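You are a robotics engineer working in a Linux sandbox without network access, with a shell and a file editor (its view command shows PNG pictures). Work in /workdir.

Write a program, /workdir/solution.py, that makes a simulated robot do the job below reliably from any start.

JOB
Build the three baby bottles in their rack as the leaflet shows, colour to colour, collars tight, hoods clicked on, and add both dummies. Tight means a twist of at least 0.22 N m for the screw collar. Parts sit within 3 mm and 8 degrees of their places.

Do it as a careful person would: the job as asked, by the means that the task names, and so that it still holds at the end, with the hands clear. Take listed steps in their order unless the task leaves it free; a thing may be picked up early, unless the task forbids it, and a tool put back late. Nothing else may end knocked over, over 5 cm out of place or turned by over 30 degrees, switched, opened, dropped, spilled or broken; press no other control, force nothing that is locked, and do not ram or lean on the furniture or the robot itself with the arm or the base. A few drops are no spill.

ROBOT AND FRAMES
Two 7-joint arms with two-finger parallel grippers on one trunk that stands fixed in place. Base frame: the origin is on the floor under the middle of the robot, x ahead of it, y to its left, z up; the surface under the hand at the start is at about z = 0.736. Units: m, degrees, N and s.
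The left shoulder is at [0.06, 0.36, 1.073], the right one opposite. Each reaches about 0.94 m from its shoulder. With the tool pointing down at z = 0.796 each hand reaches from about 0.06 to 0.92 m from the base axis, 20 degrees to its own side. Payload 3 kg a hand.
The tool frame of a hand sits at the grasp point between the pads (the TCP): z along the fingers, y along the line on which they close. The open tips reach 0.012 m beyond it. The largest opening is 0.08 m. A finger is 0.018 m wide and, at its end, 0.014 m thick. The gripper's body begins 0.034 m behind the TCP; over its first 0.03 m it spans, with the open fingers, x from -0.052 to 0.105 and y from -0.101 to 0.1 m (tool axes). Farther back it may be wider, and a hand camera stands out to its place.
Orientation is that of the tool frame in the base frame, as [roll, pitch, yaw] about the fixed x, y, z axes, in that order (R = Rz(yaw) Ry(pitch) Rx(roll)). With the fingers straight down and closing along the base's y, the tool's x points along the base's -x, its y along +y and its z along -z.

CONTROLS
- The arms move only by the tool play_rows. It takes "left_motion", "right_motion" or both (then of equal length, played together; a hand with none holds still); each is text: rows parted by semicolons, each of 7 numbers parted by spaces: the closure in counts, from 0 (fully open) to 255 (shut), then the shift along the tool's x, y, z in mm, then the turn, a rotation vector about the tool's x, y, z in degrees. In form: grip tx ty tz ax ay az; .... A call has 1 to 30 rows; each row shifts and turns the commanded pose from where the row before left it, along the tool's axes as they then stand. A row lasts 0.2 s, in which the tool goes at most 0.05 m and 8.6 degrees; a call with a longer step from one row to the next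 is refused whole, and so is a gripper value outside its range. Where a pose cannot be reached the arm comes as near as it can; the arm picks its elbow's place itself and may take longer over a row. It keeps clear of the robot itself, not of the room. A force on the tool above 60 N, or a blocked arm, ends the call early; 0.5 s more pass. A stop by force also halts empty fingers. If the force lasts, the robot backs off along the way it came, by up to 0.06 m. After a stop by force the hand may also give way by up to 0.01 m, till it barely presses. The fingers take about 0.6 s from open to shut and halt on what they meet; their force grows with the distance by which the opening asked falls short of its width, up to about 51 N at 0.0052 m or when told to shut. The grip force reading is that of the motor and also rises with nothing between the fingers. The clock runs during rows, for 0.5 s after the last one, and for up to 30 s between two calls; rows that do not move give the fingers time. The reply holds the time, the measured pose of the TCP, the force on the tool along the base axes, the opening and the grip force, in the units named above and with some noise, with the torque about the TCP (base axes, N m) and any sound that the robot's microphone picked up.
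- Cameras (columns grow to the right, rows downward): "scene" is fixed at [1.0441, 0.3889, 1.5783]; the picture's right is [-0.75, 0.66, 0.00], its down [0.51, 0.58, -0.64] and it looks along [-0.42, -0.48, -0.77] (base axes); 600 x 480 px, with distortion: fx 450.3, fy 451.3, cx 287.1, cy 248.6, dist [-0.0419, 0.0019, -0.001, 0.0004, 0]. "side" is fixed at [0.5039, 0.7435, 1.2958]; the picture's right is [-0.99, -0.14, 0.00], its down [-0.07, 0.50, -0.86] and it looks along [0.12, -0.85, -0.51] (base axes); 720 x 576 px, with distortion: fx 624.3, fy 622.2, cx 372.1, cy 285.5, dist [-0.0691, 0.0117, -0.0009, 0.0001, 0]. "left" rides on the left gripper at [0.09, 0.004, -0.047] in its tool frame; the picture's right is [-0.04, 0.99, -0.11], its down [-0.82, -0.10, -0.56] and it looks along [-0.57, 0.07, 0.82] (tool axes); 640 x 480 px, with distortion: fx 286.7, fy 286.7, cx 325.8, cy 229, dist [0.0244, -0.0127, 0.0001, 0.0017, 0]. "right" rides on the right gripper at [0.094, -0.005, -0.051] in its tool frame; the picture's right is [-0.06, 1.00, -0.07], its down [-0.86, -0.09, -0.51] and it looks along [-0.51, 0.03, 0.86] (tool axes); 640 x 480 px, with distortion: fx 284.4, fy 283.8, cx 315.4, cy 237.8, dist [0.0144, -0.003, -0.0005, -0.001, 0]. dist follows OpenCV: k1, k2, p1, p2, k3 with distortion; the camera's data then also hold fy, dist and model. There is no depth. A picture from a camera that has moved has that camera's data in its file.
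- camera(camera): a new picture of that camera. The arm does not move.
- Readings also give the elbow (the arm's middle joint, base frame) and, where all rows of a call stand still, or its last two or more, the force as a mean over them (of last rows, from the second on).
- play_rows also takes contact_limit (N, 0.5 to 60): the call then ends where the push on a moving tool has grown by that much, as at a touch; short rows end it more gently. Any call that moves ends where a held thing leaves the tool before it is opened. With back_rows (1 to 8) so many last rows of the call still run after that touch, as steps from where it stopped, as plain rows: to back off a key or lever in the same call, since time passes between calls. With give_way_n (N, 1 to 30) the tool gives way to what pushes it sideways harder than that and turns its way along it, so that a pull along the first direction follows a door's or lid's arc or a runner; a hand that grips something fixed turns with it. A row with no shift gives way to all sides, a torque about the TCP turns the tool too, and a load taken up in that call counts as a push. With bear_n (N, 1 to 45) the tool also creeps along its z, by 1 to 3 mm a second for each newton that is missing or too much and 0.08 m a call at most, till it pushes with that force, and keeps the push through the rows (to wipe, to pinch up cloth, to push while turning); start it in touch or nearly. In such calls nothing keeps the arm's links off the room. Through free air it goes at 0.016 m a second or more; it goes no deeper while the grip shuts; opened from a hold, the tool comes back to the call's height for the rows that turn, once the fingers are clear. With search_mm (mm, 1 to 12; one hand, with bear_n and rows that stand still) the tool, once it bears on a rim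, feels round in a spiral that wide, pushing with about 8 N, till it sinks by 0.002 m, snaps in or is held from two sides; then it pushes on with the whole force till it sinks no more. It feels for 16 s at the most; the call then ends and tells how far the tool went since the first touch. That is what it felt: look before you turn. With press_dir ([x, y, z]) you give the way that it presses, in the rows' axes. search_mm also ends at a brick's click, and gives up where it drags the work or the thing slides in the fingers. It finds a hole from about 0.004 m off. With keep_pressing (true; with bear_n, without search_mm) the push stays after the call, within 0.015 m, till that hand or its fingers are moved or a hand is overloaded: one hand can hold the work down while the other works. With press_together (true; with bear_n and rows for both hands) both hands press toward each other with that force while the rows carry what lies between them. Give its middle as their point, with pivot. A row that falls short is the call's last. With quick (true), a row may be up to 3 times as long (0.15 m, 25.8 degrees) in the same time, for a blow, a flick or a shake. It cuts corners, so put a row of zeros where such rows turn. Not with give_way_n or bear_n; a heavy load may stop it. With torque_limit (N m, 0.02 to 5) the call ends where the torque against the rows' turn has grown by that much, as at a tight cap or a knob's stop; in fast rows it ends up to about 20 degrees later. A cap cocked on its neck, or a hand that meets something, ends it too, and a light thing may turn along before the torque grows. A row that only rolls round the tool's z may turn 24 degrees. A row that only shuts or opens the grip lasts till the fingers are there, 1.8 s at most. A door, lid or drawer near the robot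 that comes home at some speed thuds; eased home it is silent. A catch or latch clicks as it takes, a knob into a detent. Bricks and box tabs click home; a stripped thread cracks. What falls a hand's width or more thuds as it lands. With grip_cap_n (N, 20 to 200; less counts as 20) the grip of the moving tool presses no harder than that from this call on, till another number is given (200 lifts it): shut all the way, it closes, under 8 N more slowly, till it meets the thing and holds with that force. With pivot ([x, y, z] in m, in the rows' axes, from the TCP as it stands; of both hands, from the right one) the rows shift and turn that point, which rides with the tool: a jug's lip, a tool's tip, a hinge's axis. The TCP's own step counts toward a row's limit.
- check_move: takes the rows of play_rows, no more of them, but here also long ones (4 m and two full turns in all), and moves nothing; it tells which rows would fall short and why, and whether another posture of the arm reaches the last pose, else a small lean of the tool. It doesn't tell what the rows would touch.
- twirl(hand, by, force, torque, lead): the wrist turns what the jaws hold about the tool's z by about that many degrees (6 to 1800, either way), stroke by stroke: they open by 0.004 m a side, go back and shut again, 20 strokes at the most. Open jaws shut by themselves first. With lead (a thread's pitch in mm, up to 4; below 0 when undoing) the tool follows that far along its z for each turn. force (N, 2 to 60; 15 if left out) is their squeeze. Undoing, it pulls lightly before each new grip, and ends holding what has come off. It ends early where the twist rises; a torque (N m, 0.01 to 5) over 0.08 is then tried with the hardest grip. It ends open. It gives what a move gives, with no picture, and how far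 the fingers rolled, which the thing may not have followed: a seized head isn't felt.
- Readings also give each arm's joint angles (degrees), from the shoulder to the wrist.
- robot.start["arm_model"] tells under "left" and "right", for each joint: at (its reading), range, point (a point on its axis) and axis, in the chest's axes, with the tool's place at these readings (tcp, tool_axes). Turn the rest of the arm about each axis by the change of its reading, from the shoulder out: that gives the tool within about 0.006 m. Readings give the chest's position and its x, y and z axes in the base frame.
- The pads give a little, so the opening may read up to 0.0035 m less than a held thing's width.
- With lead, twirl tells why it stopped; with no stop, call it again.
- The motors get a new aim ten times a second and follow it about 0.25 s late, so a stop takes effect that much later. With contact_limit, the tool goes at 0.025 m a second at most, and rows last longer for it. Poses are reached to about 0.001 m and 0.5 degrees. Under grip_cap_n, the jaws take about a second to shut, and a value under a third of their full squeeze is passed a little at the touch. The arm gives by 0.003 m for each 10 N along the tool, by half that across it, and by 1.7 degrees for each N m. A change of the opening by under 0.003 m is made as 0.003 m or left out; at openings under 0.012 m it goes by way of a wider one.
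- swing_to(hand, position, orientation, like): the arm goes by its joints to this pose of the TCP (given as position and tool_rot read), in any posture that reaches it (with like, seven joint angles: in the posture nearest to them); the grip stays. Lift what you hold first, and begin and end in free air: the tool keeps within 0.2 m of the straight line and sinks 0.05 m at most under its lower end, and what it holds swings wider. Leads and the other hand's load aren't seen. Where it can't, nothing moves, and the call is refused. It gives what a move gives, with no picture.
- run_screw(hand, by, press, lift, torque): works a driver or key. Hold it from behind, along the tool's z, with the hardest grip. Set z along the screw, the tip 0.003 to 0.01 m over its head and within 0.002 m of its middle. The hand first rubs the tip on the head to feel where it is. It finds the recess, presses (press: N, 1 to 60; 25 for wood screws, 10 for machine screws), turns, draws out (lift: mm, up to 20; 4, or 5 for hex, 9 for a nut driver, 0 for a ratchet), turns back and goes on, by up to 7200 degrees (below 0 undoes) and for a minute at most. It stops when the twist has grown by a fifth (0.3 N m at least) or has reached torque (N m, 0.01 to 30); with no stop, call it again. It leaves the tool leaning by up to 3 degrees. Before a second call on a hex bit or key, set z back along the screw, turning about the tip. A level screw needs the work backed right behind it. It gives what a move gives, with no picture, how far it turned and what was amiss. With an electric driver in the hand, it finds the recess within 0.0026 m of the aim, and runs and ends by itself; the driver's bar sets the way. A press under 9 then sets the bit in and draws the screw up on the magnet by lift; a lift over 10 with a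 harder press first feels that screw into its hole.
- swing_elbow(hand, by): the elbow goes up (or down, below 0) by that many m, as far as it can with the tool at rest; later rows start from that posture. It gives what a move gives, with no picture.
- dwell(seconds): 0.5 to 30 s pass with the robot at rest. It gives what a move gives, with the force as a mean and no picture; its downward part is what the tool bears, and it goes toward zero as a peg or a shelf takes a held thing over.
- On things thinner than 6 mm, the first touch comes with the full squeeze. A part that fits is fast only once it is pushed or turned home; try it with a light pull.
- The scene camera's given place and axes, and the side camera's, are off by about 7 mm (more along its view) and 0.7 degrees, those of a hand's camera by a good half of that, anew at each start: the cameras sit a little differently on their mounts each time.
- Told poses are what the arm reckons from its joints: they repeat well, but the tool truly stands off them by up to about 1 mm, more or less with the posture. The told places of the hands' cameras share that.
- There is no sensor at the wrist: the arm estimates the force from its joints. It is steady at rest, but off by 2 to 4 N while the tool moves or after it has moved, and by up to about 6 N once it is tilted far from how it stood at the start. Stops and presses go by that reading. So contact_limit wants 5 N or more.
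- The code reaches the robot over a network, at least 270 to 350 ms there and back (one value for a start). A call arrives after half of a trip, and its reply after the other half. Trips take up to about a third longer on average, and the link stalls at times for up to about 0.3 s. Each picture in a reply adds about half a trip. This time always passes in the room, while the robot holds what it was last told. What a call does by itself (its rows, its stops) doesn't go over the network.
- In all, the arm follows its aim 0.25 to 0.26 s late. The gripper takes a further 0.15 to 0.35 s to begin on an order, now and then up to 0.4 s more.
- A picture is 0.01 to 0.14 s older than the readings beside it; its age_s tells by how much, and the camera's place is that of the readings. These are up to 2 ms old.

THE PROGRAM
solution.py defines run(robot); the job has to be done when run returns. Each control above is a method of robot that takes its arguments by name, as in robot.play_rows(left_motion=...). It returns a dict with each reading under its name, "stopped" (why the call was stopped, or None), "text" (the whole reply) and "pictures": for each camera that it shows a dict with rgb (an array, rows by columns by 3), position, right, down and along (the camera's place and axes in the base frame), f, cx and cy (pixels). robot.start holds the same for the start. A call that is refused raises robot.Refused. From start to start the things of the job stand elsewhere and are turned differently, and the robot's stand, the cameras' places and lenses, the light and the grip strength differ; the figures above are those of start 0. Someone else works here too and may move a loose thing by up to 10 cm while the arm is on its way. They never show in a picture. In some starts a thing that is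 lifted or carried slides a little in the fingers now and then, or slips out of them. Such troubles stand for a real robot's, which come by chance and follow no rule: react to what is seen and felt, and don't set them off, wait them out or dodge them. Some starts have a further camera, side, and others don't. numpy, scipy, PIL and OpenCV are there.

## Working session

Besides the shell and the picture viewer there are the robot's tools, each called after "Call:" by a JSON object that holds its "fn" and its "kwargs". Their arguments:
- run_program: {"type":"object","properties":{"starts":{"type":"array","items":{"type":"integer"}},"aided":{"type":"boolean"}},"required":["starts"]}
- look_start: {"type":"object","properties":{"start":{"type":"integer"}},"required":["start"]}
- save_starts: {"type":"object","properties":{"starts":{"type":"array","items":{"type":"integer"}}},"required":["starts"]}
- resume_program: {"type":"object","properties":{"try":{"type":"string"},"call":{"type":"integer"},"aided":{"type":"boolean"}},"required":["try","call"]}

Start 0 reads:
time_s: 0.0
left_position: [0.6209, 0.1544, 1.0823]
left_tool_rot: [180.0, 0.1, 180.0]
left_force: [0.0, 0.0, 0.0]
left_ft_torque: [0.0, 0.0, 0.0]
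left_finger_gap: 0.08
left_grasp_force: 0.0
left_joint angles: [16.4, 8.0, 3.9, 106.6, -0.6, 65.3, 20.6]
left_elbow: [0.179, 0.319, 1.374]
right_position: [0.5878, -0.3673, 1.0453]
right_tool_rot: [-180.0, 0.0, -179.9]
right_force: [0.0, 0.0, 0.0]
right_ft_torque: [0.0, 0.0, 0.0]
right_finger_gap: 0.08
right_grasp_force: 0.0
right_joint angles: [-0.6, -1.8, -0.2, 124.7, 0.0, 57.2, -0.9]
right_elbow: [0.1331, -0.361, 1.3911]
chest position: [0.0001, 0.0001, 1.073]
chest axes: [[1.0, 0.0002, 0.0], [-0.0002, 1.0, 0.0], [0.0, 0.0, 1.0]]
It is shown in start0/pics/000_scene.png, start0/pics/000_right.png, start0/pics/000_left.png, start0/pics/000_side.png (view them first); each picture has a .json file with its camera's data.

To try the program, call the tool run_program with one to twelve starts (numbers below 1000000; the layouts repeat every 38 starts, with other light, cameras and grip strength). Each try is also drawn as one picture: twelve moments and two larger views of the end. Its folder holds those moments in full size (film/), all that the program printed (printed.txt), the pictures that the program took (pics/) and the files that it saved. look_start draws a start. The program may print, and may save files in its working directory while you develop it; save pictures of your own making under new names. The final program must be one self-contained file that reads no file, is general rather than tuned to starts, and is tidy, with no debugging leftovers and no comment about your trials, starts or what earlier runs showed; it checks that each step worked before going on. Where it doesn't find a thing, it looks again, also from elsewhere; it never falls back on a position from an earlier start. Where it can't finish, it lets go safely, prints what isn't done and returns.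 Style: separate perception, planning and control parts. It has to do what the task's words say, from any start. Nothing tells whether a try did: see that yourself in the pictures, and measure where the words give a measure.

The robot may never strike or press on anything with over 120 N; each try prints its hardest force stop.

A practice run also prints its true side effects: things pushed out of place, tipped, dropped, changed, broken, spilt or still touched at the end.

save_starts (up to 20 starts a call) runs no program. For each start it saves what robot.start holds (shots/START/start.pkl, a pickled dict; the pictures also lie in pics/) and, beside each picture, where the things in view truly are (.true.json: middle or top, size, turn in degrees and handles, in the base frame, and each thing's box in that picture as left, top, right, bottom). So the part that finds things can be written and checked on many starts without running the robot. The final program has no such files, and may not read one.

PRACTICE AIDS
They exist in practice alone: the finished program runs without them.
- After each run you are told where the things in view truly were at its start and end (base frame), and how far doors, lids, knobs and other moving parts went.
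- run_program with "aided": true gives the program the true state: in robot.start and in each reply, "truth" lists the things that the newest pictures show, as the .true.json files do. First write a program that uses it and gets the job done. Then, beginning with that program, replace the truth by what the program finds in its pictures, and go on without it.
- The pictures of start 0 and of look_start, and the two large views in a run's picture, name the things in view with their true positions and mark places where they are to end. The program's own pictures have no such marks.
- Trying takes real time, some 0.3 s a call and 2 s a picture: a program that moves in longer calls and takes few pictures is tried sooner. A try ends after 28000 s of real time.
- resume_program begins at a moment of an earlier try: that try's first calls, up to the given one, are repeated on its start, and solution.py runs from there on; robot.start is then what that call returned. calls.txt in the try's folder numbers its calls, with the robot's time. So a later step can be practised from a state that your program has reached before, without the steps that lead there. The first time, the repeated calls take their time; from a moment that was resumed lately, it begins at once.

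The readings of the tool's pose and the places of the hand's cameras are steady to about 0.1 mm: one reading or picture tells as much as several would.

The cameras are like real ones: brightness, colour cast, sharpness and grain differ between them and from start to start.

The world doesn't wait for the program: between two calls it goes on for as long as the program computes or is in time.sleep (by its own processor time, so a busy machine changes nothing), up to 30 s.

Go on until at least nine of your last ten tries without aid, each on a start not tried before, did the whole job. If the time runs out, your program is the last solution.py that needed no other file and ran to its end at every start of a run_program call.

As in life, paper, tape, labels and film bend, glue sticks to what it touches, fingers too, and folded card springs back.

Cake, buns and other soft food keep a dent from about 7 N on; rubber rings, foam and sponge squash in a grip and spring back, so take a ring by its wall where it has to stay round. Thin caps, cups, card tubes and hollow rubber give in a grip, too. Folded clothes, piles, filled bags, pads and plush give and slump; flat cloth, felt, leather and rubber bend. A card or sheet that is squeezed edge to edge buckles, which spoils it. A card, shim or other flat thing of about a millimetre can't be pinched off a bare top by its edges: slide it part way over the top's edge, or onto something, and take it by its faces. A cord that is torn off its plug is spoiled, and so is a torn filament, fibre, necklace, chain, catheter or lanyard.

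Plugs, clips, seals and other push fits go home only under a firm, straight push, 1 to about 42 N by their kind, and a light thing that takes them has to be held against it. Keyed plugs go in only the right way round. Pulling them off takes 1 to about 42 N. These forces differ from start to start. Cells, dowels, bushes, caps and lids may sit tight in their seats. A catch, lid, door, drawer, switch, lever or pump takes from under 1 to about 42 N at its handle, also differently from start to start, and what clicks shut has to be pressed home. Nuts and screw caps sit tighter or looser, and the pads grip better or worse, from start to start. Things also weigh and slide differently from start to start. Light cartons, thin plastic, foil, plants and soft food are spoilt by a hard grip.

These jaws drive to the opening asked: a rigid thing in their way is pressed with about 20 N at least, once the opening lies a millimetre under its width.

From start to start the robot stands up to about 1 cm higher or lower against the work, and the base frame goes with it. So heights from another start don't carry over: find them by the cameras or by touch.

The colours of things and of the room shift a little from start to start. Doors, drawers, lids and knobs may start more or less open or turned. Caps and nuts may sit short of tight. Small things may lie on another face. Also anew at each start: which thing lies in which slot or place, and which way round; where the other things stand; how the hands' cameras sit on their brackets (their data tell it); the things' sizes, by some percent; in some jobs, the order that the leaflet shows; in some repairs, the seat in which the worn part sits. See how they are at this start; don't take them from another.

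```bash
cd /workdir; ls -laR . | head -50; cat start0/pics/*.json; nproc; free -g; python3 -c "import cv2, scipy, numpy; print(cv2.__version__, scipy.__version__, numpy.__version__)"; pip list 2>/dev/null
```

```text
.:
total 16
drwxr-xr-x  4 agent agent 4096 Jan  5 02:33 .
drwxr-xr-x 22 root  root  4096 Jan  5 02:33 ..
drwxr-xr-x  2 agent agent 4096 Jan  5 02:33 pics
drwxr-xr-x  3 agent agent 4096 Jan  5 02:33 start0

./pics:
total 8
drwxr-xr-x 2 agent agent 4096 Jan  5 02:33 .
drwxr-xr-x 4 agent agent 4096 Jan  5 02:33 ..

./start0:
total 12
drwxr-xr-x 3 agent agent 4096 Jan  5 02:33 .
drwxr-xr-x 4 agent agent 4096 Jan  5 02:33 ..
drwxr-xr-x 2 agent agent 4096 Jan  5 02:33 pics

./start0/pics:
total 1972
drwxr-xr-x 2 agent agent   4096 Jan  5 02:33 .
drwxr-xr-x 3 agent agent   4096 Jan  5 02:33 ..
-rw-r--r-- 1 agent agent    276 Jan  1  1970 000_left.json
-rw-r--r-- 1 agent agent 456064 Jan  1  1970 000_left.png
-rw-r--r-- 1 agent agent    277 Jan  1  1970 000_right.json
-rw-r--r-- 1 agent agent 487387 Jan  1  1970 000_right.png
-rw-r--r-- 1 agent agent    276 Jan  1  1970 000_scene.json
-rw-r--r-- 1 agent agent 462188 Jan  1  1970 000_scene.png
-rw-r--r-- 1 agent agent    278 Jan  1  1970 000_side.json
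-rw-r--r-- 1 agent agent 581819 Jan  1  1970 000_side.png
{"position": [0.5315, 0.1586, 1.1297], "right": [0.0402, 0.9929, 0.1117], "down": [0.8205, -0.0966, 0.5635], "along": [0.5703, 0.0691, -0.8186], "f": 286.7, "cx": 325.8, "cy": 229.0, "fy": 286.7, "dist": [0.0244, -0.0127, 0.0001, 0.0017, 0], "model": "radial", "age_s": 0.077}{"position": [0.4939, -0.3732, 1.0959], "right": [0.0574, 0.9958, 0.0706], "down": [0.8563, -0.0854, 0.5094], "along": [0.5133, 0.0312, -0.8577], "f": 284.4, "cx": 315.4, "cy": 237.8, "fy": 283.8, "dist": [0.0144, -0.003, -0.0005, -0.001, 0], "model": "radial", "age_s": 0.075}{"position": [1.0441, 0.3889, 1.5783], "right": [-0.7523, 0.6588, 0.0], "down": [0.5057, 0.5775, -0.6409], "along": [-0.4222, -0.4822, -0.7676], "f": 450.3, "cx": 287.1, "cy": 248.6, "fy": 451.3, "dist": [-0.0419, 0.0019, -0.001, 0.0004, 0], "model": "radial", "age_s": 0.088}{"position": [0.5039, 0.7435, 1.2958], "right": [-0.9905, -0.1376, 0.0], "down": [-0.0698, 0.5023, -0.8619], "along": [0.1186, -0.8537, -0.5071], "f": 624.3, "cx": 372.1, "cy": 285.5, "fy": 622.2, "dist": [-0.0691, 0.0117, -0.0009, 0.0001, 0], "model": "radial", "age_s": 0.084}2
               total        used        free      shared  buff/cache   available
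Mem:               3           0           3           0           0           3
Swap:              0           0           0
4.12.0 1.16.1 2.3.5
```

View /workdir/start0/pics/000_scene.png

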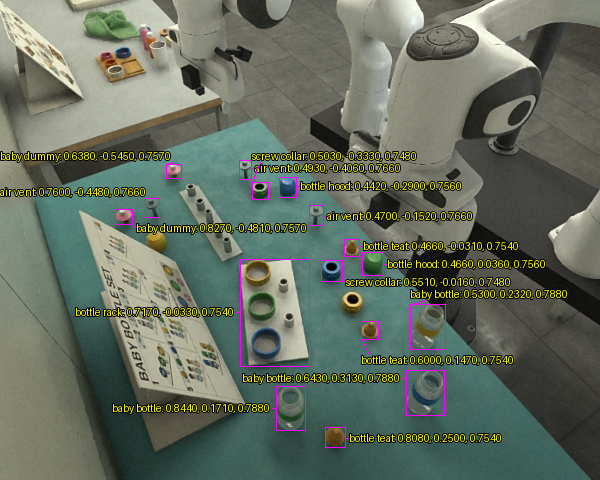

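View /workdir/start0/pics/000_right.png

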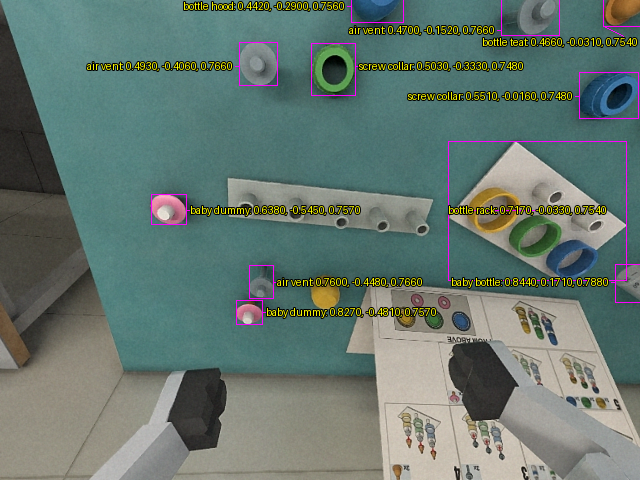

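View /workdir/start0/pics/000_left.png

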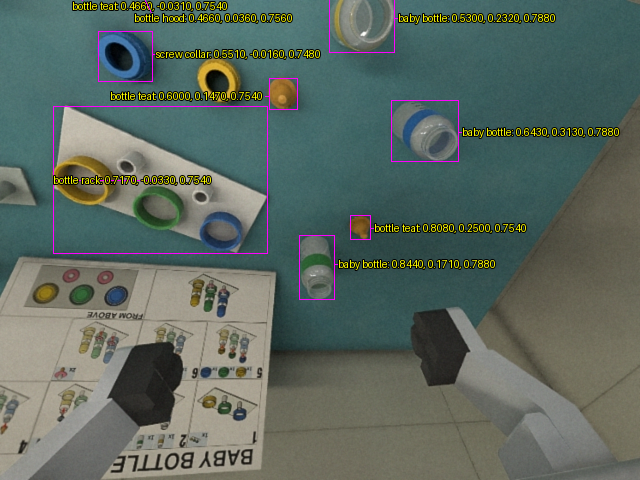

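View /workdir/start0/pics/000_side.png

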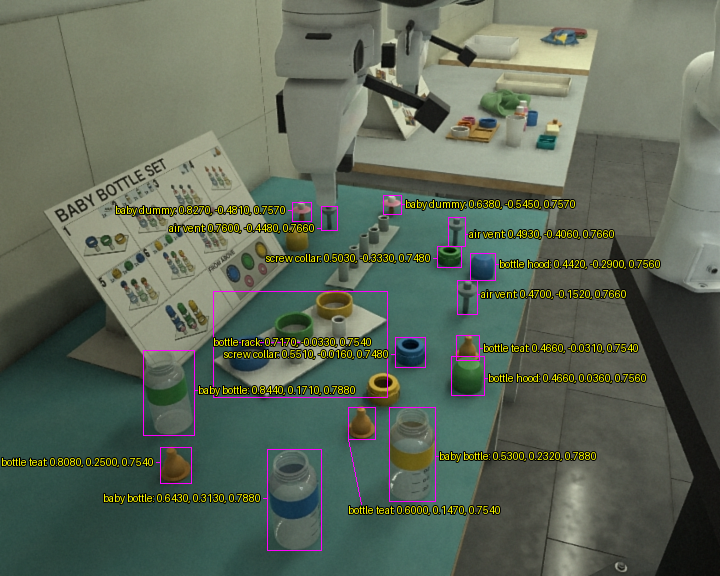

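Call:
{"fn": "save_starts", "kwargs": {"starts": [0,1,2,3,4,5,6,7,8,9,10,11,12,13,14,15,16,17,18,19]}}

```text
shots/0: start.pkl, pics/000_scene.true.json, pics/000_right.true.json, pics/000_left.true.json, pics/000_side.true.json
shots/1: start.pkl, pics/000_scene.true.json, pics/000_right.true.json, pics/000_left.true.json, pics/000_side.true.json
shots/2: start.pkl, pics/000_scene.true.json, pics/000_right.true.json, pics/000_left.true.json, pics/000_side.true.json
shots/3: start.pkl, pics/000_scene.true.json, pics/000_right.true.json, pics/000_left.true.json, pics/000_side.true.json
shots/4: start.pkl, pics/000_scene.true.json, pics/000_right.true.json, pics/000_left.true.json, pics/000_side.true.json
shots/5: start.pkl, pics/000_scene.true.json, pics/000_right.true.json, pics/000_left.true.json, pics/000_side.true.json
shots/6: start.pkl, pics/000_scene.true.json, pics/000_right.true.json, pics/000_left.true.json, pics/000_side.true.json
shots/7: start.pkl, pics/000_scene.true.json, pics/000_right.true.json, pics/000_left.true.json, pics/000_side.true.json
shots/8: start.pkl, pics/000_scene.true.json, pics/000_right.true.json, pics/000_left.true.json, pics/000_side.true.json
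shots/9: start.pkl, pics/000_scene.true.json, pics/000_right.true.json, pics/000_left.true.json, pics/000_side.true.json
shots/10: start.pkl, pics/000_scene.true.json, pics/000_right.true.json, pics/000_left.true.json, pics/000_side.true.json
shots/11: start.pkl, pics/000_scene.true.json, pics/000_right.true.json, pics/000_left.true.json, pics/000_side.true.json
shots/12: start.pkl, pics/000_scene.true.json, pics/000_right.true.json, pics/000_left.true.json, pics/000_side.true.json
shots/13: start.pkl, pics/000_scene.true.json, pics/000_right.true.json, pics/000_left.true.json, pics/000_side.true.json
shots/14: start.pkl, pics/000_scene.true.json, pics/000_right.true.json, pics/000_left.true.json, pics/000_side.true.json
shots/15: start.pkl, pics/000_scene.true.json, pics/000_right.true.json, pics/000_left.true.json, pics/000_side.true.json
shots/16: start.pkl, pics/000_scene.true.json, pics/000_right.true.json, pics/000_left.true.json, pics/000_side.true.json
shots/17: start.pkl, pics/000_scene.true.json, pics/000_right.true.json, pics/000_left.true.json, pics/000_side.true.json
shots/18: start.pkl, pics/000_scene.true.json, pics/000_right.true.json, pics/000_left.true.json, pics/000_side.true.json
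shots/19: start.pkl, pics/000_scene.true.json, pics/000_right.true.json, pics/000_left.true.json, pics/000_side.true.json
```

Call:
{"fn": "look_start", "kwargs": {"start": 1}}

```text
time_s: 0.0
left_position: [0.47, 0.2644, 0.9973]
left_tool_rot: [-179.9, 0.0, 179.8]
left_force: [0.0, 0.0, 0.0]
left_ft_torque: [0.0, 0.0, 0.0]
left_finger_gap: 0.0801
left_grasp_force: 0.1
left_joint angles: [5.6, -16.1, 7.6, 147.9, 2.9, 48.2, 10.7]
left_elbow: [0.05, 0.35, 1.3991]
right_position: [0.6086, -0.2581, 1.038]
right_tool_rot: [180.0, 0.0, 179.9]
right_force: [0.0, 0.0, 0.0]
right_ft_torque: [0.0, 0.0, 0.0]
right_finger_gap: 0.0801
right_grasp_force: 0.1
right_joint angles: [5.8, 3.7, 4.8, 119.0, -0.4, 57.3, 10.8]
right_elbow: [0.1609, -0.3429, 1.383]
chest position: [0.0001, -0.0001, 1.0731]
chest axes: [[1.0, -0.0004, 0.0], [0.0004, 1.0, 0.0], [0.0, 0.0, 1.0]]
pictures: runs/002_start1/pics/000_scene.png, runs/002_start1/pics/000_right.png, runs/002_start1/pics/000_left.png, runs/002_start1/pics/000_side.png
```

```bash
cd /workdir; ls shots/0 shots/0/pics; cat shots/0/pics/000_scene.true.json; echo; python3 -c "
import pickle
s=pickle.load(open('shots/0/start.pkl','rb'))
for k,v in s.items():
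    if k=='pictures':
        for c,p in v.items(): print(c,{a:(b.shape if a=='rgb' else b) for a,b in p.items()})
    else: print(k,repr(v))
"
```

```text
shots/0:
pics
start.pkl

shots/0/pics:
000_left.json
000_left.png
000_left.true.json
000_right.json
000_right.png
000_right.true.json
000_scene.json
000_scene.png
000_scene.true.json
000_side.json
000_side.png
000_side.true.json
{"time_s": 0.0, "things": [{"name": "bottle rack", "centre": [0.717, -0.033, 0.754], "size": [0.255, 0.121, 0.036], "yaw": -124.0, "tilt": 0, "foot_top_z": [0.736, 0.771], "box": [240, 259, 309, 366]}, {"name": "baby bottle", "centre": [0.643, 0.313, 0.788], "size": [0.05, 0.05, 0.106], "yaw": -97.0, "tilt": 0, "foot_top_z": [0.736, 0.841], "box": [406, 370, 444, 415]}, {"name": "air vent", "centre": [0.76, -0.448, 0.766], "size": [0.034, 0.033, 0.061], "yaw": -80.0, "tilt": 0, "foot_top_z": [0.736, 0.796], "box": [145, 198, 159, 217]}, {"name": "bottle teat", "centre": [0.808, 0.25, 0.754], "size": [0.035, 0.033, 0.037], "yaw": -89.0, "tilt": 0, "foot_top_z": [0.736, 0.773], "box": [325, 427, 345, 447]}, {"name": "baby bottle", "centre": [0.844, 0.171, 0.788], "size": [0.05, 0.05, 0.106], "yaw": -22.0, "tilt": 0, "foot_top_z": [0.736, 0.841], "box": [276, 386, 305, 430]}, {"name": "air vent", "centre": [0.47, -0.152, 0.766], "size": [0.034, 0.033, 0.061], "yaw": 136.0, "tilt": 0, "foot_top_z": [0.736, 0.796], "box": [309, 205, 323, 225]}, {"name": "bottle teat", "centre": [0.6, 0.147, 0.754], "size": [0.035, 0.033, 0.037], "yaw": -129.0, "tilt": 0, "foot_top_z": [0.736, 0.773], "box": [361, 321, 378, 339]}, {"name": "baby bottle", "centre": [0.53, 0.232, 0.788], "size": [0.05, 0.05, 0.106], "yaw": -140.0, "tilt": 0, "foot_top_z": [0.736, 0.841], "box": [410, 304, 445, 349]}, {"name": "air vent",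 "centre": [0.493, -0.406, 0.766], "size": [0.034, 0.033, 0.061], "yaw": -17.0, "tilt": 0, "foot_top_z": [0.736, 0.796], "box": [239, 160, 251, 179]}, {"name": "bottle teat", "centre": [0.466, -0.031, 0.754], "size": [0.035, 0.033, 0.037], "yaw": 137.0, "tilt": 0, "foot_top_z": [0.736, 0.773], "box": [344, 239, 359, 256]}, {"name": "baby dummy", "centre": [0.827, -0.481, 0.757], "size": [0.041, 0.04, 0.043], "yaw": -109.0, "tilt": 0, "foot_top_z": [0.736, 0.778], "box": [115, 209, 132, 224]}, {"name": "baby dummy", "centre": [0.638, -0.545, 0.757], "size": [0.041, 0.04, 0.043], "yaw": 145.0, "tilt": 0, "foot_top_z": [0.736, 0.778], "box": [166, 164, 181, 178]}, {"name": "screw collar", "centre": [0.551, -0.016, 0.748], "size": [0.044, 0.044, 0.025], "yaw": -108.0, "tilt": 0, "foot_top_z": [0.736, 0.76], "box": [321, 260, 342, 281]}, {"name": "bottle hood", "centre": [0.442, -0.29, 0.756], "size": [0.044, 0.044, 0.04], "yaw": -34.0, "tilt": 0, "foot_top_z": [0.736, 0.775], "box": [279, 177, 296, 197]}, {"name": "screw collar", "centre": [0.503, -0.333, 0.748], "size": [0.044, 0.044, 0.025], "yaw": -106.0, "tilt": 0, "foot_top_z": [0.736, 0.76], "box": [252, 182, 268, 199]}, {"name": "bottle hood", "centre": [0.466, 0.036, 0.756], "size": [0.044, 0.044, 0.04], "yaw": 176.0, "tilt": 0, "foot_top_z": [0.736, 0.775], "box": [362, 252, 383, 275]}]}
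stopped None
text 'time_s: 0.0\nleft_position: [0.6209, 0.1544, 1.0823]\nleft_tool_rot: [180.0, 0.1, 180.0]\nleft_force: [0.0, 0.0, 0.0]\nleft_ft_torque: [0.0, 0.0, 0.0]\nleft_finger_gap: 0.08\nleft_grasp_force: 0.0\nleft_joint angles: [16.4, 8.0, 3.9, 106.6, -0.6, 65.3, 20.6]\nleft_elbow: [0.179, 0.319, 1.374]\nright_position: [0.5878, -0.3673, 1.0453]\nright_tool_rot: [-180.0, 0.0, -179.9]\nright_force: [0.0, 0.0, 0.0]\nright_ft_torque: [0.0, 0.0, 0.0]\nright_finger_gap: 0.08\nright_grasp_force: 0.0\nright_joint angles: [-0.6, -1.8, -0.2, 124.7, 0.0, 57.2, -0.9]\nright_elbow: [0.1331, -0.361, 1.3911]\nchest position: [0.0001, 0.0001, 1.073]\nchest axes: [[1.0, 0.0002, 0.0], [-0.0002, 1.0, 0.0], [0.0, 0.0, 1.0]]'
time_s 0.0
left_position [0.6209, 0.1544, 1.0823]
left_tool_rot [180.0, 0.1, 180.0]
left_force [0.0, 0.0, 0.0]
left_ft_torque [0.0, 0.0, 0.0]
left_finger_gap 0.08
left_grasp_force 0.0
left_joint angles [16.4, 8.0, 3.9, 106.6, -0.6, 65.3, 20.6]
left_elbow [0.179, 0.319, 1.374]
right_position [0.5878, -0.3673, 1.0453]
right_tool_rot [-180.0, 0.0, -179.9]
right_force [0.0, 0.0, 0.0]
right_ft_torque [0.0, 0.0, 0.0]
right_finger_gap 0.08
right_grasp_force 0.0
right_joint angles [-0.6, -1.8, -0.2, 124.7, 0.0, 57.2, -0.9]
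right_elbow [0.1331, -0.361, 1.3911]
chest position [0.0001, 0.0001, 1.073]
chest axes [[1.0, 0.0002, 0.0], [-0.0002, 1.0, 0.0], [0.0, 0.0, 1.0]]
scene {'position': array([1.0441, 0.3889, 1.5783]), 'right': array([-0.7523,  0.6588,  0.    ]), 'down': array([ 0.5057,  0.5775, -0.6409]), 'along': array([-0.4222, -0.4822, -0.7676]), 'f': 450.3, 'cx': 287.1, 'cy': 248.6, 'fy': 451.3, 'dist': array([-0.0419,  0.0019, -0.001 ,  0.0004,  0.    ]), 'model': 'radial', 'age_s': 0.088, 'rgb': (480, 600, 3)}
right {'position': array([ 0.4939, -0.3732,  1.0959]), 'right': array([0.0574, 0.9958, 0.0706]), 'down': array([ 0.8563, -0.0854,  0.5094]), 'along': array([ 0.5133,  0.0312, -0.8577]), 'f': 284.4, 'cx': 315.4, 'cy': 237.8, 'fy': 283.8, 'dist': array([ 0.0144, -0.003 , -0.0005, -0.001 ,  0.    ]), 'model': 'radial', 'age_s': 0.075, 'rgb': (480, 640, 3)}
left {'position': array([0.5315, 0.1586, 1.1297]), 'right': array([0.0402, 0.9929, 0.1117]), 'down': array([ 0.8205, -0.0966,  0.5635]), 'along': array([ 0.5703,  0.0691, -0.8186]), 'f': 286.7, 'cx': 325.8, 'cy': 229.0, 'fy': 286.7, 'dist': array([ 0.0244, -0.0127,  0.0001,  0.0017,  0.    ]), 'model': 'radial', 'age_s': 0.077, 'rgb': (480, 640, 3)}
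side {'position': array([0.5039, 0.7435, 1.2958]), 'right': array([-0.9905, -0.1376,  0.    ]), 'down': array([-0.0698,  0.5023, -0.8619]), 'along': array([ 0.1186, -0.8537, -0.5071]), 'f': 624.3, 'cx': 372.1, 'cy': 285.5, 'fy': 622.2, 'dist': array([-0.0691,  0.0117, -0.0009,  0.0001,  0.    ]), 'model': 'radial', 'age_s': 0.084, 'rgb': (576, 720, 3)}
arm_model {'left': {'at': [16.4, 8.04, 3.95, 106.6, -0.63, 65.32, 20.58], 'range': [[-164.0, 164.0], [-99.0, 99.0], [-164.0, 164.0], [6.0, 174.0], [-164.0, 164.0], [-33.0, 179.0], [-209.0, 119.0]], 'point': [[0.06, 0.36, 0.0], [0.06, 0.36, 0.0], [0.1024, 0.3475, 0.3129], [0.179, 0.3191, 0.3014], [0.5383, 0.1852, 0.2164], [0.5383, 0.1852, 0.2164], [0.6208, 0.1543, 0.1095]], 'axis': [[0.0, 0.0, -1.0], [0.2823, 0.9593, 0.0], [-0.1342, 0.0395, -0.9902], [0.3471, 0.9378, -0.0096], [-0.8511, 0.3193, 0.4167], [0.3513, 0.9362, 0.0003], [-0.0011, 0.0001, 1.0]], 'slides': [False, False, False, False, False, False, False], 'tcp': [0.6209, 0.1543, 0.0095], 'tool_axes': [[-1.0, -0.0003, -0.0011], [-0.0003, 1.0, -0.0001], [0.0011, -0.0001, -1.0]]}, 'right': {'at': [-0.61, -1.78, -0.2, 124.66, -0.02, 57.17, -0.89], 'range': [[-164.0, 164.0], [-99.0, 99.0], [-164.0, 164.0], [6.0, 174.0], [-164.0, 164.0], [-33.0, 179.0], [-209.0, 119.0]], 'point': [[0.06, -0.36, 0.0], [0.06, -0.36, 0.0], [0.0502, -0.3599, 0.3158], [0.1326, -0.3611, 0.3184], [0.4999, -0.3662, 0.1793], [0.4999, -0.3662, 0.1793], [0.5878, -0.3675, 0.0722]], 'axis': [[0.0, 0.0, 1.0], [0.0106, 0.9999, 0.0], [-0.0311, 0.0003, 0.9995], [0.0142, 0.9999, 0.0001], [0.8398, -0.0118, -0.5428], [0.014, 0.9999, -0.0001], [-0.0008, -0.0001, -1.0]], 'slides': [False, False, False, False, False, False, False], 'tcp': [0.5877, -0.3675, -0.0278], 'tool_axes': [[-1.0, -0.0015, 0.0008], [-0.0015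, 1.0, -0.0001], [-0.0008, -0.0001, -1.0]]}}
```

View /workdir/runs/002_start1/pics/000_scene.png

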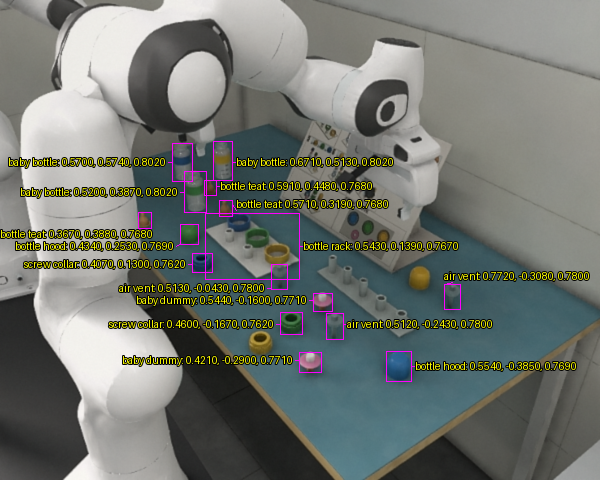

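Call:
{"fn": "save_starts", "kwargs": {"starts": [20,21,22,23,24,25,26,27,28,29,30,31,32,33,34,35,36,37]}}

```text
shots/20: start.pkl, pics/000_scene.true.json, pics/000_right.true.json, pics/000_left.true.json, pics/000_side.true.json
shots/21: start.pkl, pics/000_scene.true.json, pics/000_right.true.json, pics/000_left.true.json, pics/000_side.true.json
shots/22: start.pkl, pics/000_scene.true.json, pics/000_right.true.json, pics/000_left.true.json, pics/000_side.true.json
shots/23: start.pkl, pics/000_scene.true.json, pics/000_right.true.json, pics/000_left.true.json, pics/000_side.true.json
shots/24: start.pkl, pics/000_scene.true.json, pics/000_right.true.json, pics/000_left.true.json, pics/000_side.true.json
shots/25: start.pkl, pics/000_scene.true.json, pics/000_right.true.json, pics/000_left.true.json, pics/000_side.true.json
shots/26: start.pkl, pics/000_scene.true.json, pics/000_right.true.json, pics/000_left.true.json, pics/000_side.true.json
shots/27: start.pkl, pics/000_scene.true.json, pics/000_right.true.json, pics/000_left.true.json, pics/000_side.true.json
shots/28: start.pkl, pics/000_scene.true.json, pics/000_right.true.json, pics/000_left.true.json, pics/000_side.true.json
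shots/29: start.pkl, pics/000_scene.true.json, pics/000_right.true.json, pics/000_left.true.json, pics/000_side.true.json
shots/30: start.pkl, pics/000_scene.true.json, pics/000_right.true.json, pics/000_left.true.json, pics/000_side.true.json
shots/31: start.pkl, pics/000_scene.true.json, pics/000_right.true.json, pics/000_left.true.json, pics/000_side.true.json
shots/32: start.pkl, pics/000_scene.true.json, pics/000_right.true.json, pics/000_left.true.json, pics/000_side.true.json
shots/33: start.pkl, pics/000_scene.true.json, pics/000_right.true.json, pics/000_left.true.json, pics/000_side.true.json
shots/34: start.pkl, pics/000_scene.true.json, pics/000_right.true.json, pics/000_left.true.json, pics/000_side.true.json
shots/35: start.pkl, pics/000_scene.true.json, pics/000_right.true.json, pics/000_left.true.json, pics/000_side.true.json
shots/36: start.pkl, pics/000_scene.true.json, pics/000_right.true.json, pics/000_left.true.json, pics/000_side.true.json
shots/37: start.pkl, pics/000_scene.true.json, pics/000_right.true.json, pics/000_left.true.json, pics/000_side.true.json
```

```bash
cd /workdir; mkdir -p dev; cat > dev/survey.py <<'E'
import pickle, json, glob, numpy as np, cv2
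for page in range(0,38,12):
    ims=[]
    for s in range(page,min(38,page+12)):
        st=pickle.load(open(f'shots/{s}/start.pkl','rb'))
        im=st['pictures']['scene']['rgb'][...,::-1].copy()
        im=cv2.resize(im,(500,400),interpolation=cv2.INTER_AREA)
        cv2.putText(im,str(s),(5,25),0,0.9,(0,255,255),2)
        ims.append(im)
    while len(ims)%4: ims.append(ims[0]*0)
    cv2.imwrite(f'pics/survey{page}.jpg',np.vstack([np.hstack(ims[i:i+4]) for i in range(0,len(ims),4)]))
for s in range(38):
    T={}
    for f in glob.glob(f'shots/{s}/pics/*.true.json'):
        for t in json.load(open(f))['things']:
            T[(t['name'],tuple(t['centre']))]=t
    st=pickle.load(open(f'shots/{s}/start.pkl','rb'))
    from collections import Counter
    c=Counter(k[0] for k in T)
    P=np.array([k[1] for k in T])
    r=[t for t in T.values() if t['name']=='bottle rack'][0]
    sz={t['name'].split()[-1]:t['size'] for t in T.values()}
    print(s,len(T),'x %.2f %.2f y %.2f %.2f'%(P[:,0].min(),P[:,0].max(),P[:,1].min(),P[:,1].max()),r['centre'],r['yaw'],r['foot_top_z'],max(t['tilt'] for t in T.values()), len(st['pictures']), sz['rack'], sz['bottle'])
    if s<3: print(c,sz)
E
python3 dev/survey.py
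```

```text
0 16 x 0.44 0.84 y -0.55 0.31 [0.717, -0.033, 0.754] -124.0 [0.736, 0.771] 0 4 [0.255, 0.121, 0.036] [0.05, 0.05, 0.106]
Counter({'baby bottle': 3, 'air vent': 3, 'bottle teat': 3, 'baby dummy': 2, 'screw collar': 2, 'bottle hood': 2, 'bottle rack': 1}) {'rack': [0.255, 0.121, 0.036], 'bottle': [0.05, 0.05, 0.106], 'vent': [0.034, 0.033, 0.061], 'teat': [0.035, 0.033, 0.037], 'dummy': [0.041, 0.04, 0.043], 'collar': [0.044, 0.044, 0.025], 'hood': [0.044, 0.044, 0.04]}
1 16 x 0.37 0.77 y -0.39 0.57 [0.543, 0.139, 0.767] -89.0 [0.75, 0.785] 0 4 [0.252, 0.12, 0.035] [0.049, 0.049, 0.104]
Counter({'baby bottle': 3, 'air vent': 3, 'bottle teat': 3, 'baby dummy': 2, 'screw collar': 2, 'bottle hood': 2, 'bottle rack': 1}) {'rack': [0.252, 0.12, 0.035], 'bottle': [0.049, 0.049, 0.104], 'vent': [0.033, 0.033, 0.06], 'teat': [0.034, 0.033, 0.037], 'dummy': [0.04, 0.039, 0.042], 'collar': [0.044, 0.044, 0.025], 'hood': [0.044, 0.044, 0.039]}
2 16 x 0.33 0.83 y -0.64 0.32 [0.603, -0.128, 0.756] -100.0 [0.737, 0.775] 1 4 [0.271, 0.129, 0.038] [0.053, 0.053, 0.112]
Counter({'baby bottle': 3, 'air vent': 3, 'bottle teat': 3, 'baby dummy': 2, 'screw collar': 2, 'bottle hood': 2, 'bottle rack': 1}) {'rack': [0.271, 0.129, 0.038], 'bottle': [0.053, 0.053, 0.112], 'vent': [0.036, 0.035, 0.064], 'teat': [0.037, 0.035, 0.04], 'dummy': [0.043, 0.042, 0.045], 'collar': [0.047, 0.047, 0.026], 'hood': [0.047, 0.047, 0.042]}
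3 16 x 0.47 0.93 y -0.52 0.36 [0.702, 0.053, 0.757] -103.0 [0.74, 0.774] 0 4 [0.246, 0.117, 0.035] [0.048, 0.048, 0.102]
4 16 x 0.46 0.94 y -0.45 0.53 [0.664, 0.034, 0.755] -85.0 [0.737, 0.774] 70 4 [0.259, 0.124, 0.036] [0.051, 0.051, 0.107]
5 16 x 0.33 0.91 y -0.43 0.46 [0.592, 0.127, 0.756] -173.0 [0.739, 0.773] 0 4 [0.24, 0.114, 0.034] [0.047, 0.047, 0.099]
6 16 x 0.38 0.93 y -0.62 0.19 [0.624, -0.103, 0.756] 87.0 [0.739, 0.773] 0 4 [0.242, 0.116, 0.034] [0.047, 0.047, 0.1]
7 16 x 0.43 0.83 y -0.41 0.41 [0.606, 0.068, 0.752] -92.0 [0.734, 0.771] 0 4 [0.261, 0.124, 0.037] [0.051, 0.051, 0.108]
8 16 x 0.42 0.73 y -0.50 0.41 [0.516, 0.013, 0.761] -22.0 [0.743, 0.779] 0 4 [0.257, 0.123, 0.036] [0.05, 0.05, 0.106]
9 16 x 0.40 0.85 y -0.46 0.43 [0.598, 0.054, 0.766] -95.0 [0.749, 0.783] 0 4 [0.24, 0.114, 0.034] [0.047, 0.047, 0.099]
10 16 x 0.36 0.79 y -0.54 0.40 [0.593, -0.122, 0.749] -99.0 [0.732, 0.766] 75 4 [0.239, 0.114, 0.034] [0.047, 0.047, 0.099]
11 16 x 0.38 0.79 y -0.53 0.40 [0.612, 0.015, 0.766] -80.0 [0.746, 0.785] 0 4 [0.277, 0.132, 0.039] [0.054, 0.054, 0.115]
12 16 x 0.36 0.83 y -0.33 0.46 [0.544, 0.103, 0.762] -88.0 [0.745, 0.779] 0 4 [0.24, 0.114, 0.034] [0.047, 0.047, 0.099]
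13 16 x 0.35 0.80 y -0.65 0.30 [0.567, -0.142, 0.757] -80.0 [0.739, 0.775] 60 4 [0.256, 0.122, 0.036] [0.05, 0.05, 0.106]
14 16 x 0.36 0.74 y -0.47 0.42 [0.593, -0.027, 0.762] -103.0 [0.745, 0.78] 0 4 [0.248, 0.118, 0.035] [0.048, 0.048, 0.103]
15 16 x 0.32 0.73 y -0.66 0.32 [0.579, -0.131, 0.75] -101.0 [0.732, 0.768] 60 4 [0.253, 0.121, 0.036] [0.049, 0.049, 0.105]
16 16 x 0.35 0.75 y -0.35 0.57 [0.561, 0.145, 0.749] 30.0 [0.73, 0.767] 0 4 [0.264, 0.126, 0.037] [0.052, 0.052, 0.109]
17 16 x 0.33 0.80 y -0.28 0.65 [0.595, 0.178, 0.758] -116.0 [0.741, 0.775] 0 4 [0.242, 0.115, 0.034] [0.047, 0.047, 0.1]
18 16 x 0.41 0.84 y -0.61 0.30 [0.574, -0.017, 0.767] 156.0 [0.749, 0.785] 0 4 [0.255, 0.122, 0.036] [0.05, 0.05, 0.106]
19 16 x 0.44 0.80 y -0.63 0.29 [0.642, -0.108, 0.756] -98.0 [0.737, 0.775] 0 4 [0.274, 0.131, 0.039] [0.054, 0.054, 0.113]
20 16 x 0.49 0.95 y -0.44 0.51 [0.793, 0.134, 0.754] 103.0 [0.735, 0.773] 0 4 [0.268, 0.128, 0.038] [0.052, 0.052, 0.111]
21 16 x 0.45 0.86 y -0.31 0.54 [0.688, 0.07, 0.754] -68.0 [0.737, 0.772] 0 4 [0.246, 0.117, 0.035] [0.048, 0.048, 0.102]
22 16 x 0.36 0.85 y -0.25 0.59 [0.467, 0.202, 0.764] -3.0 [0.745, 0.782] 0 4 [0.259, 0.123, 0.036] [0.051, 0.051, 0.107]
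23 16 x 0.45 0.88 y -0.46 0.46 [0.632, 0.07, 0.763] -79.0 [0.745, 0.781] 0 4 [0.256, 0.122, 0.036] [0.05, 0.05, 0.106]
24 16 x 0.45 0.87 y -0.28 0.62 [0.583, 0.262, 0.767] 21.0 [0.749, 0.786] 0 4 [0.261, 0.124, 0.037] [0.051, 0.051, 0.108]
25 16 x 0.45 0.87 y -0.31 0.64 [0.593, 0.279, 0.764] -171.0 [0.747, 0.782] 0 4 [0.249, 0.119, 0.035] [0.049, 0.049, 0.103]
26 16 x 0.44 0.85 y -0.47 0.43 [0.643, -0.083, 0.763] -96.0 [0.746, 0.781] 0 4 [0.252, 0.12, 0.035] [0.049, 0.049, 0.104]
27 16 x 0.34 0.83 y -0.58 0.32 [0.562, -0.054, 0.748] 106.0 [0.731, 0.765] 0 4 [0.243, 0.116, 0.034] [0.047, 0.047, 0.101]
28 16 x 0.40 0.88 y -0.20 0.70 [0.581, 0.265, 0.754] -84.0 [0.736, 0.772] 0 4 [0.258, 0.123, 0.036] [0.05, 0.05, 0.107]
29 16 x 0.40 0.80 y -0.63 0.34 [0.604, -0.134, 0.753] -101.0 [0.734, 0.772] 0 4 [0.276, 0.132, 0.039] [0.054, 0.054, 0.114]
30 16 x 0.46 0.93 y -0.52 0.47 [0.727, 0.035, 0.757] 42.0 [0.74, 0.775] 0 4 [0.253, 0.12, 0.036] [0.049, 0.049, 0.105]
31 16 x 0.52 0.88 y -0.54 0.38 [0.721, 0.033, 0.761] 136.0 [0.742, 0.78] 0 4 [0.273, 0.13, 0.038] [0.053, 0.053, 0.113]
32 16 x 0.33 0.89 y -0.10 0.78 [0.479, 0.283, 0.757] -77.0 [0.738, 0.776] 0 4 [0.273, 0.13, 0.038] [0.053, 0.053, 0.113]
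33 16 x 0.38 0.80 y -0.44 0.45 [0.504, 0.043, 0.752] 12.0 [0.734, 0.77] 0 4 [0.256, 0.122, 0.036] [0.05, 0.05, 0.106]
34 16 x 0.39 0.91 y -0.26 0.61 [0.559, 0.125, 0.765] -180.0 [0.747, 0.782] 0 4 [0.247, 0.118, 0.035] [0.048, 0.048, 0.102]
35 16 x 0.33 0.87 y -0.36 0.64 [0.584, 0.256, 0.761] 97.0 [0.744, 0.779] 70 4 [0.248, 0.118, 0.035] [0.048, 0.048, 0.103]
36 16 x 0.52 0.80 y -0.48 0.49 [0.688, 0.08, 0.753] -177.0 [0.734, 0.772] 0 4 [0.27, 0.129, 0.038] [0.053, 0.053, 0.112]
37 16 x 0.49 0.94 y -0.51 0.48 [0.732, 0.145, 0.763] 85.0 [0.744, 0.782] 0 4 [0.267, 0.127, 0.038] [0.052, 0.052, 0.111]
```

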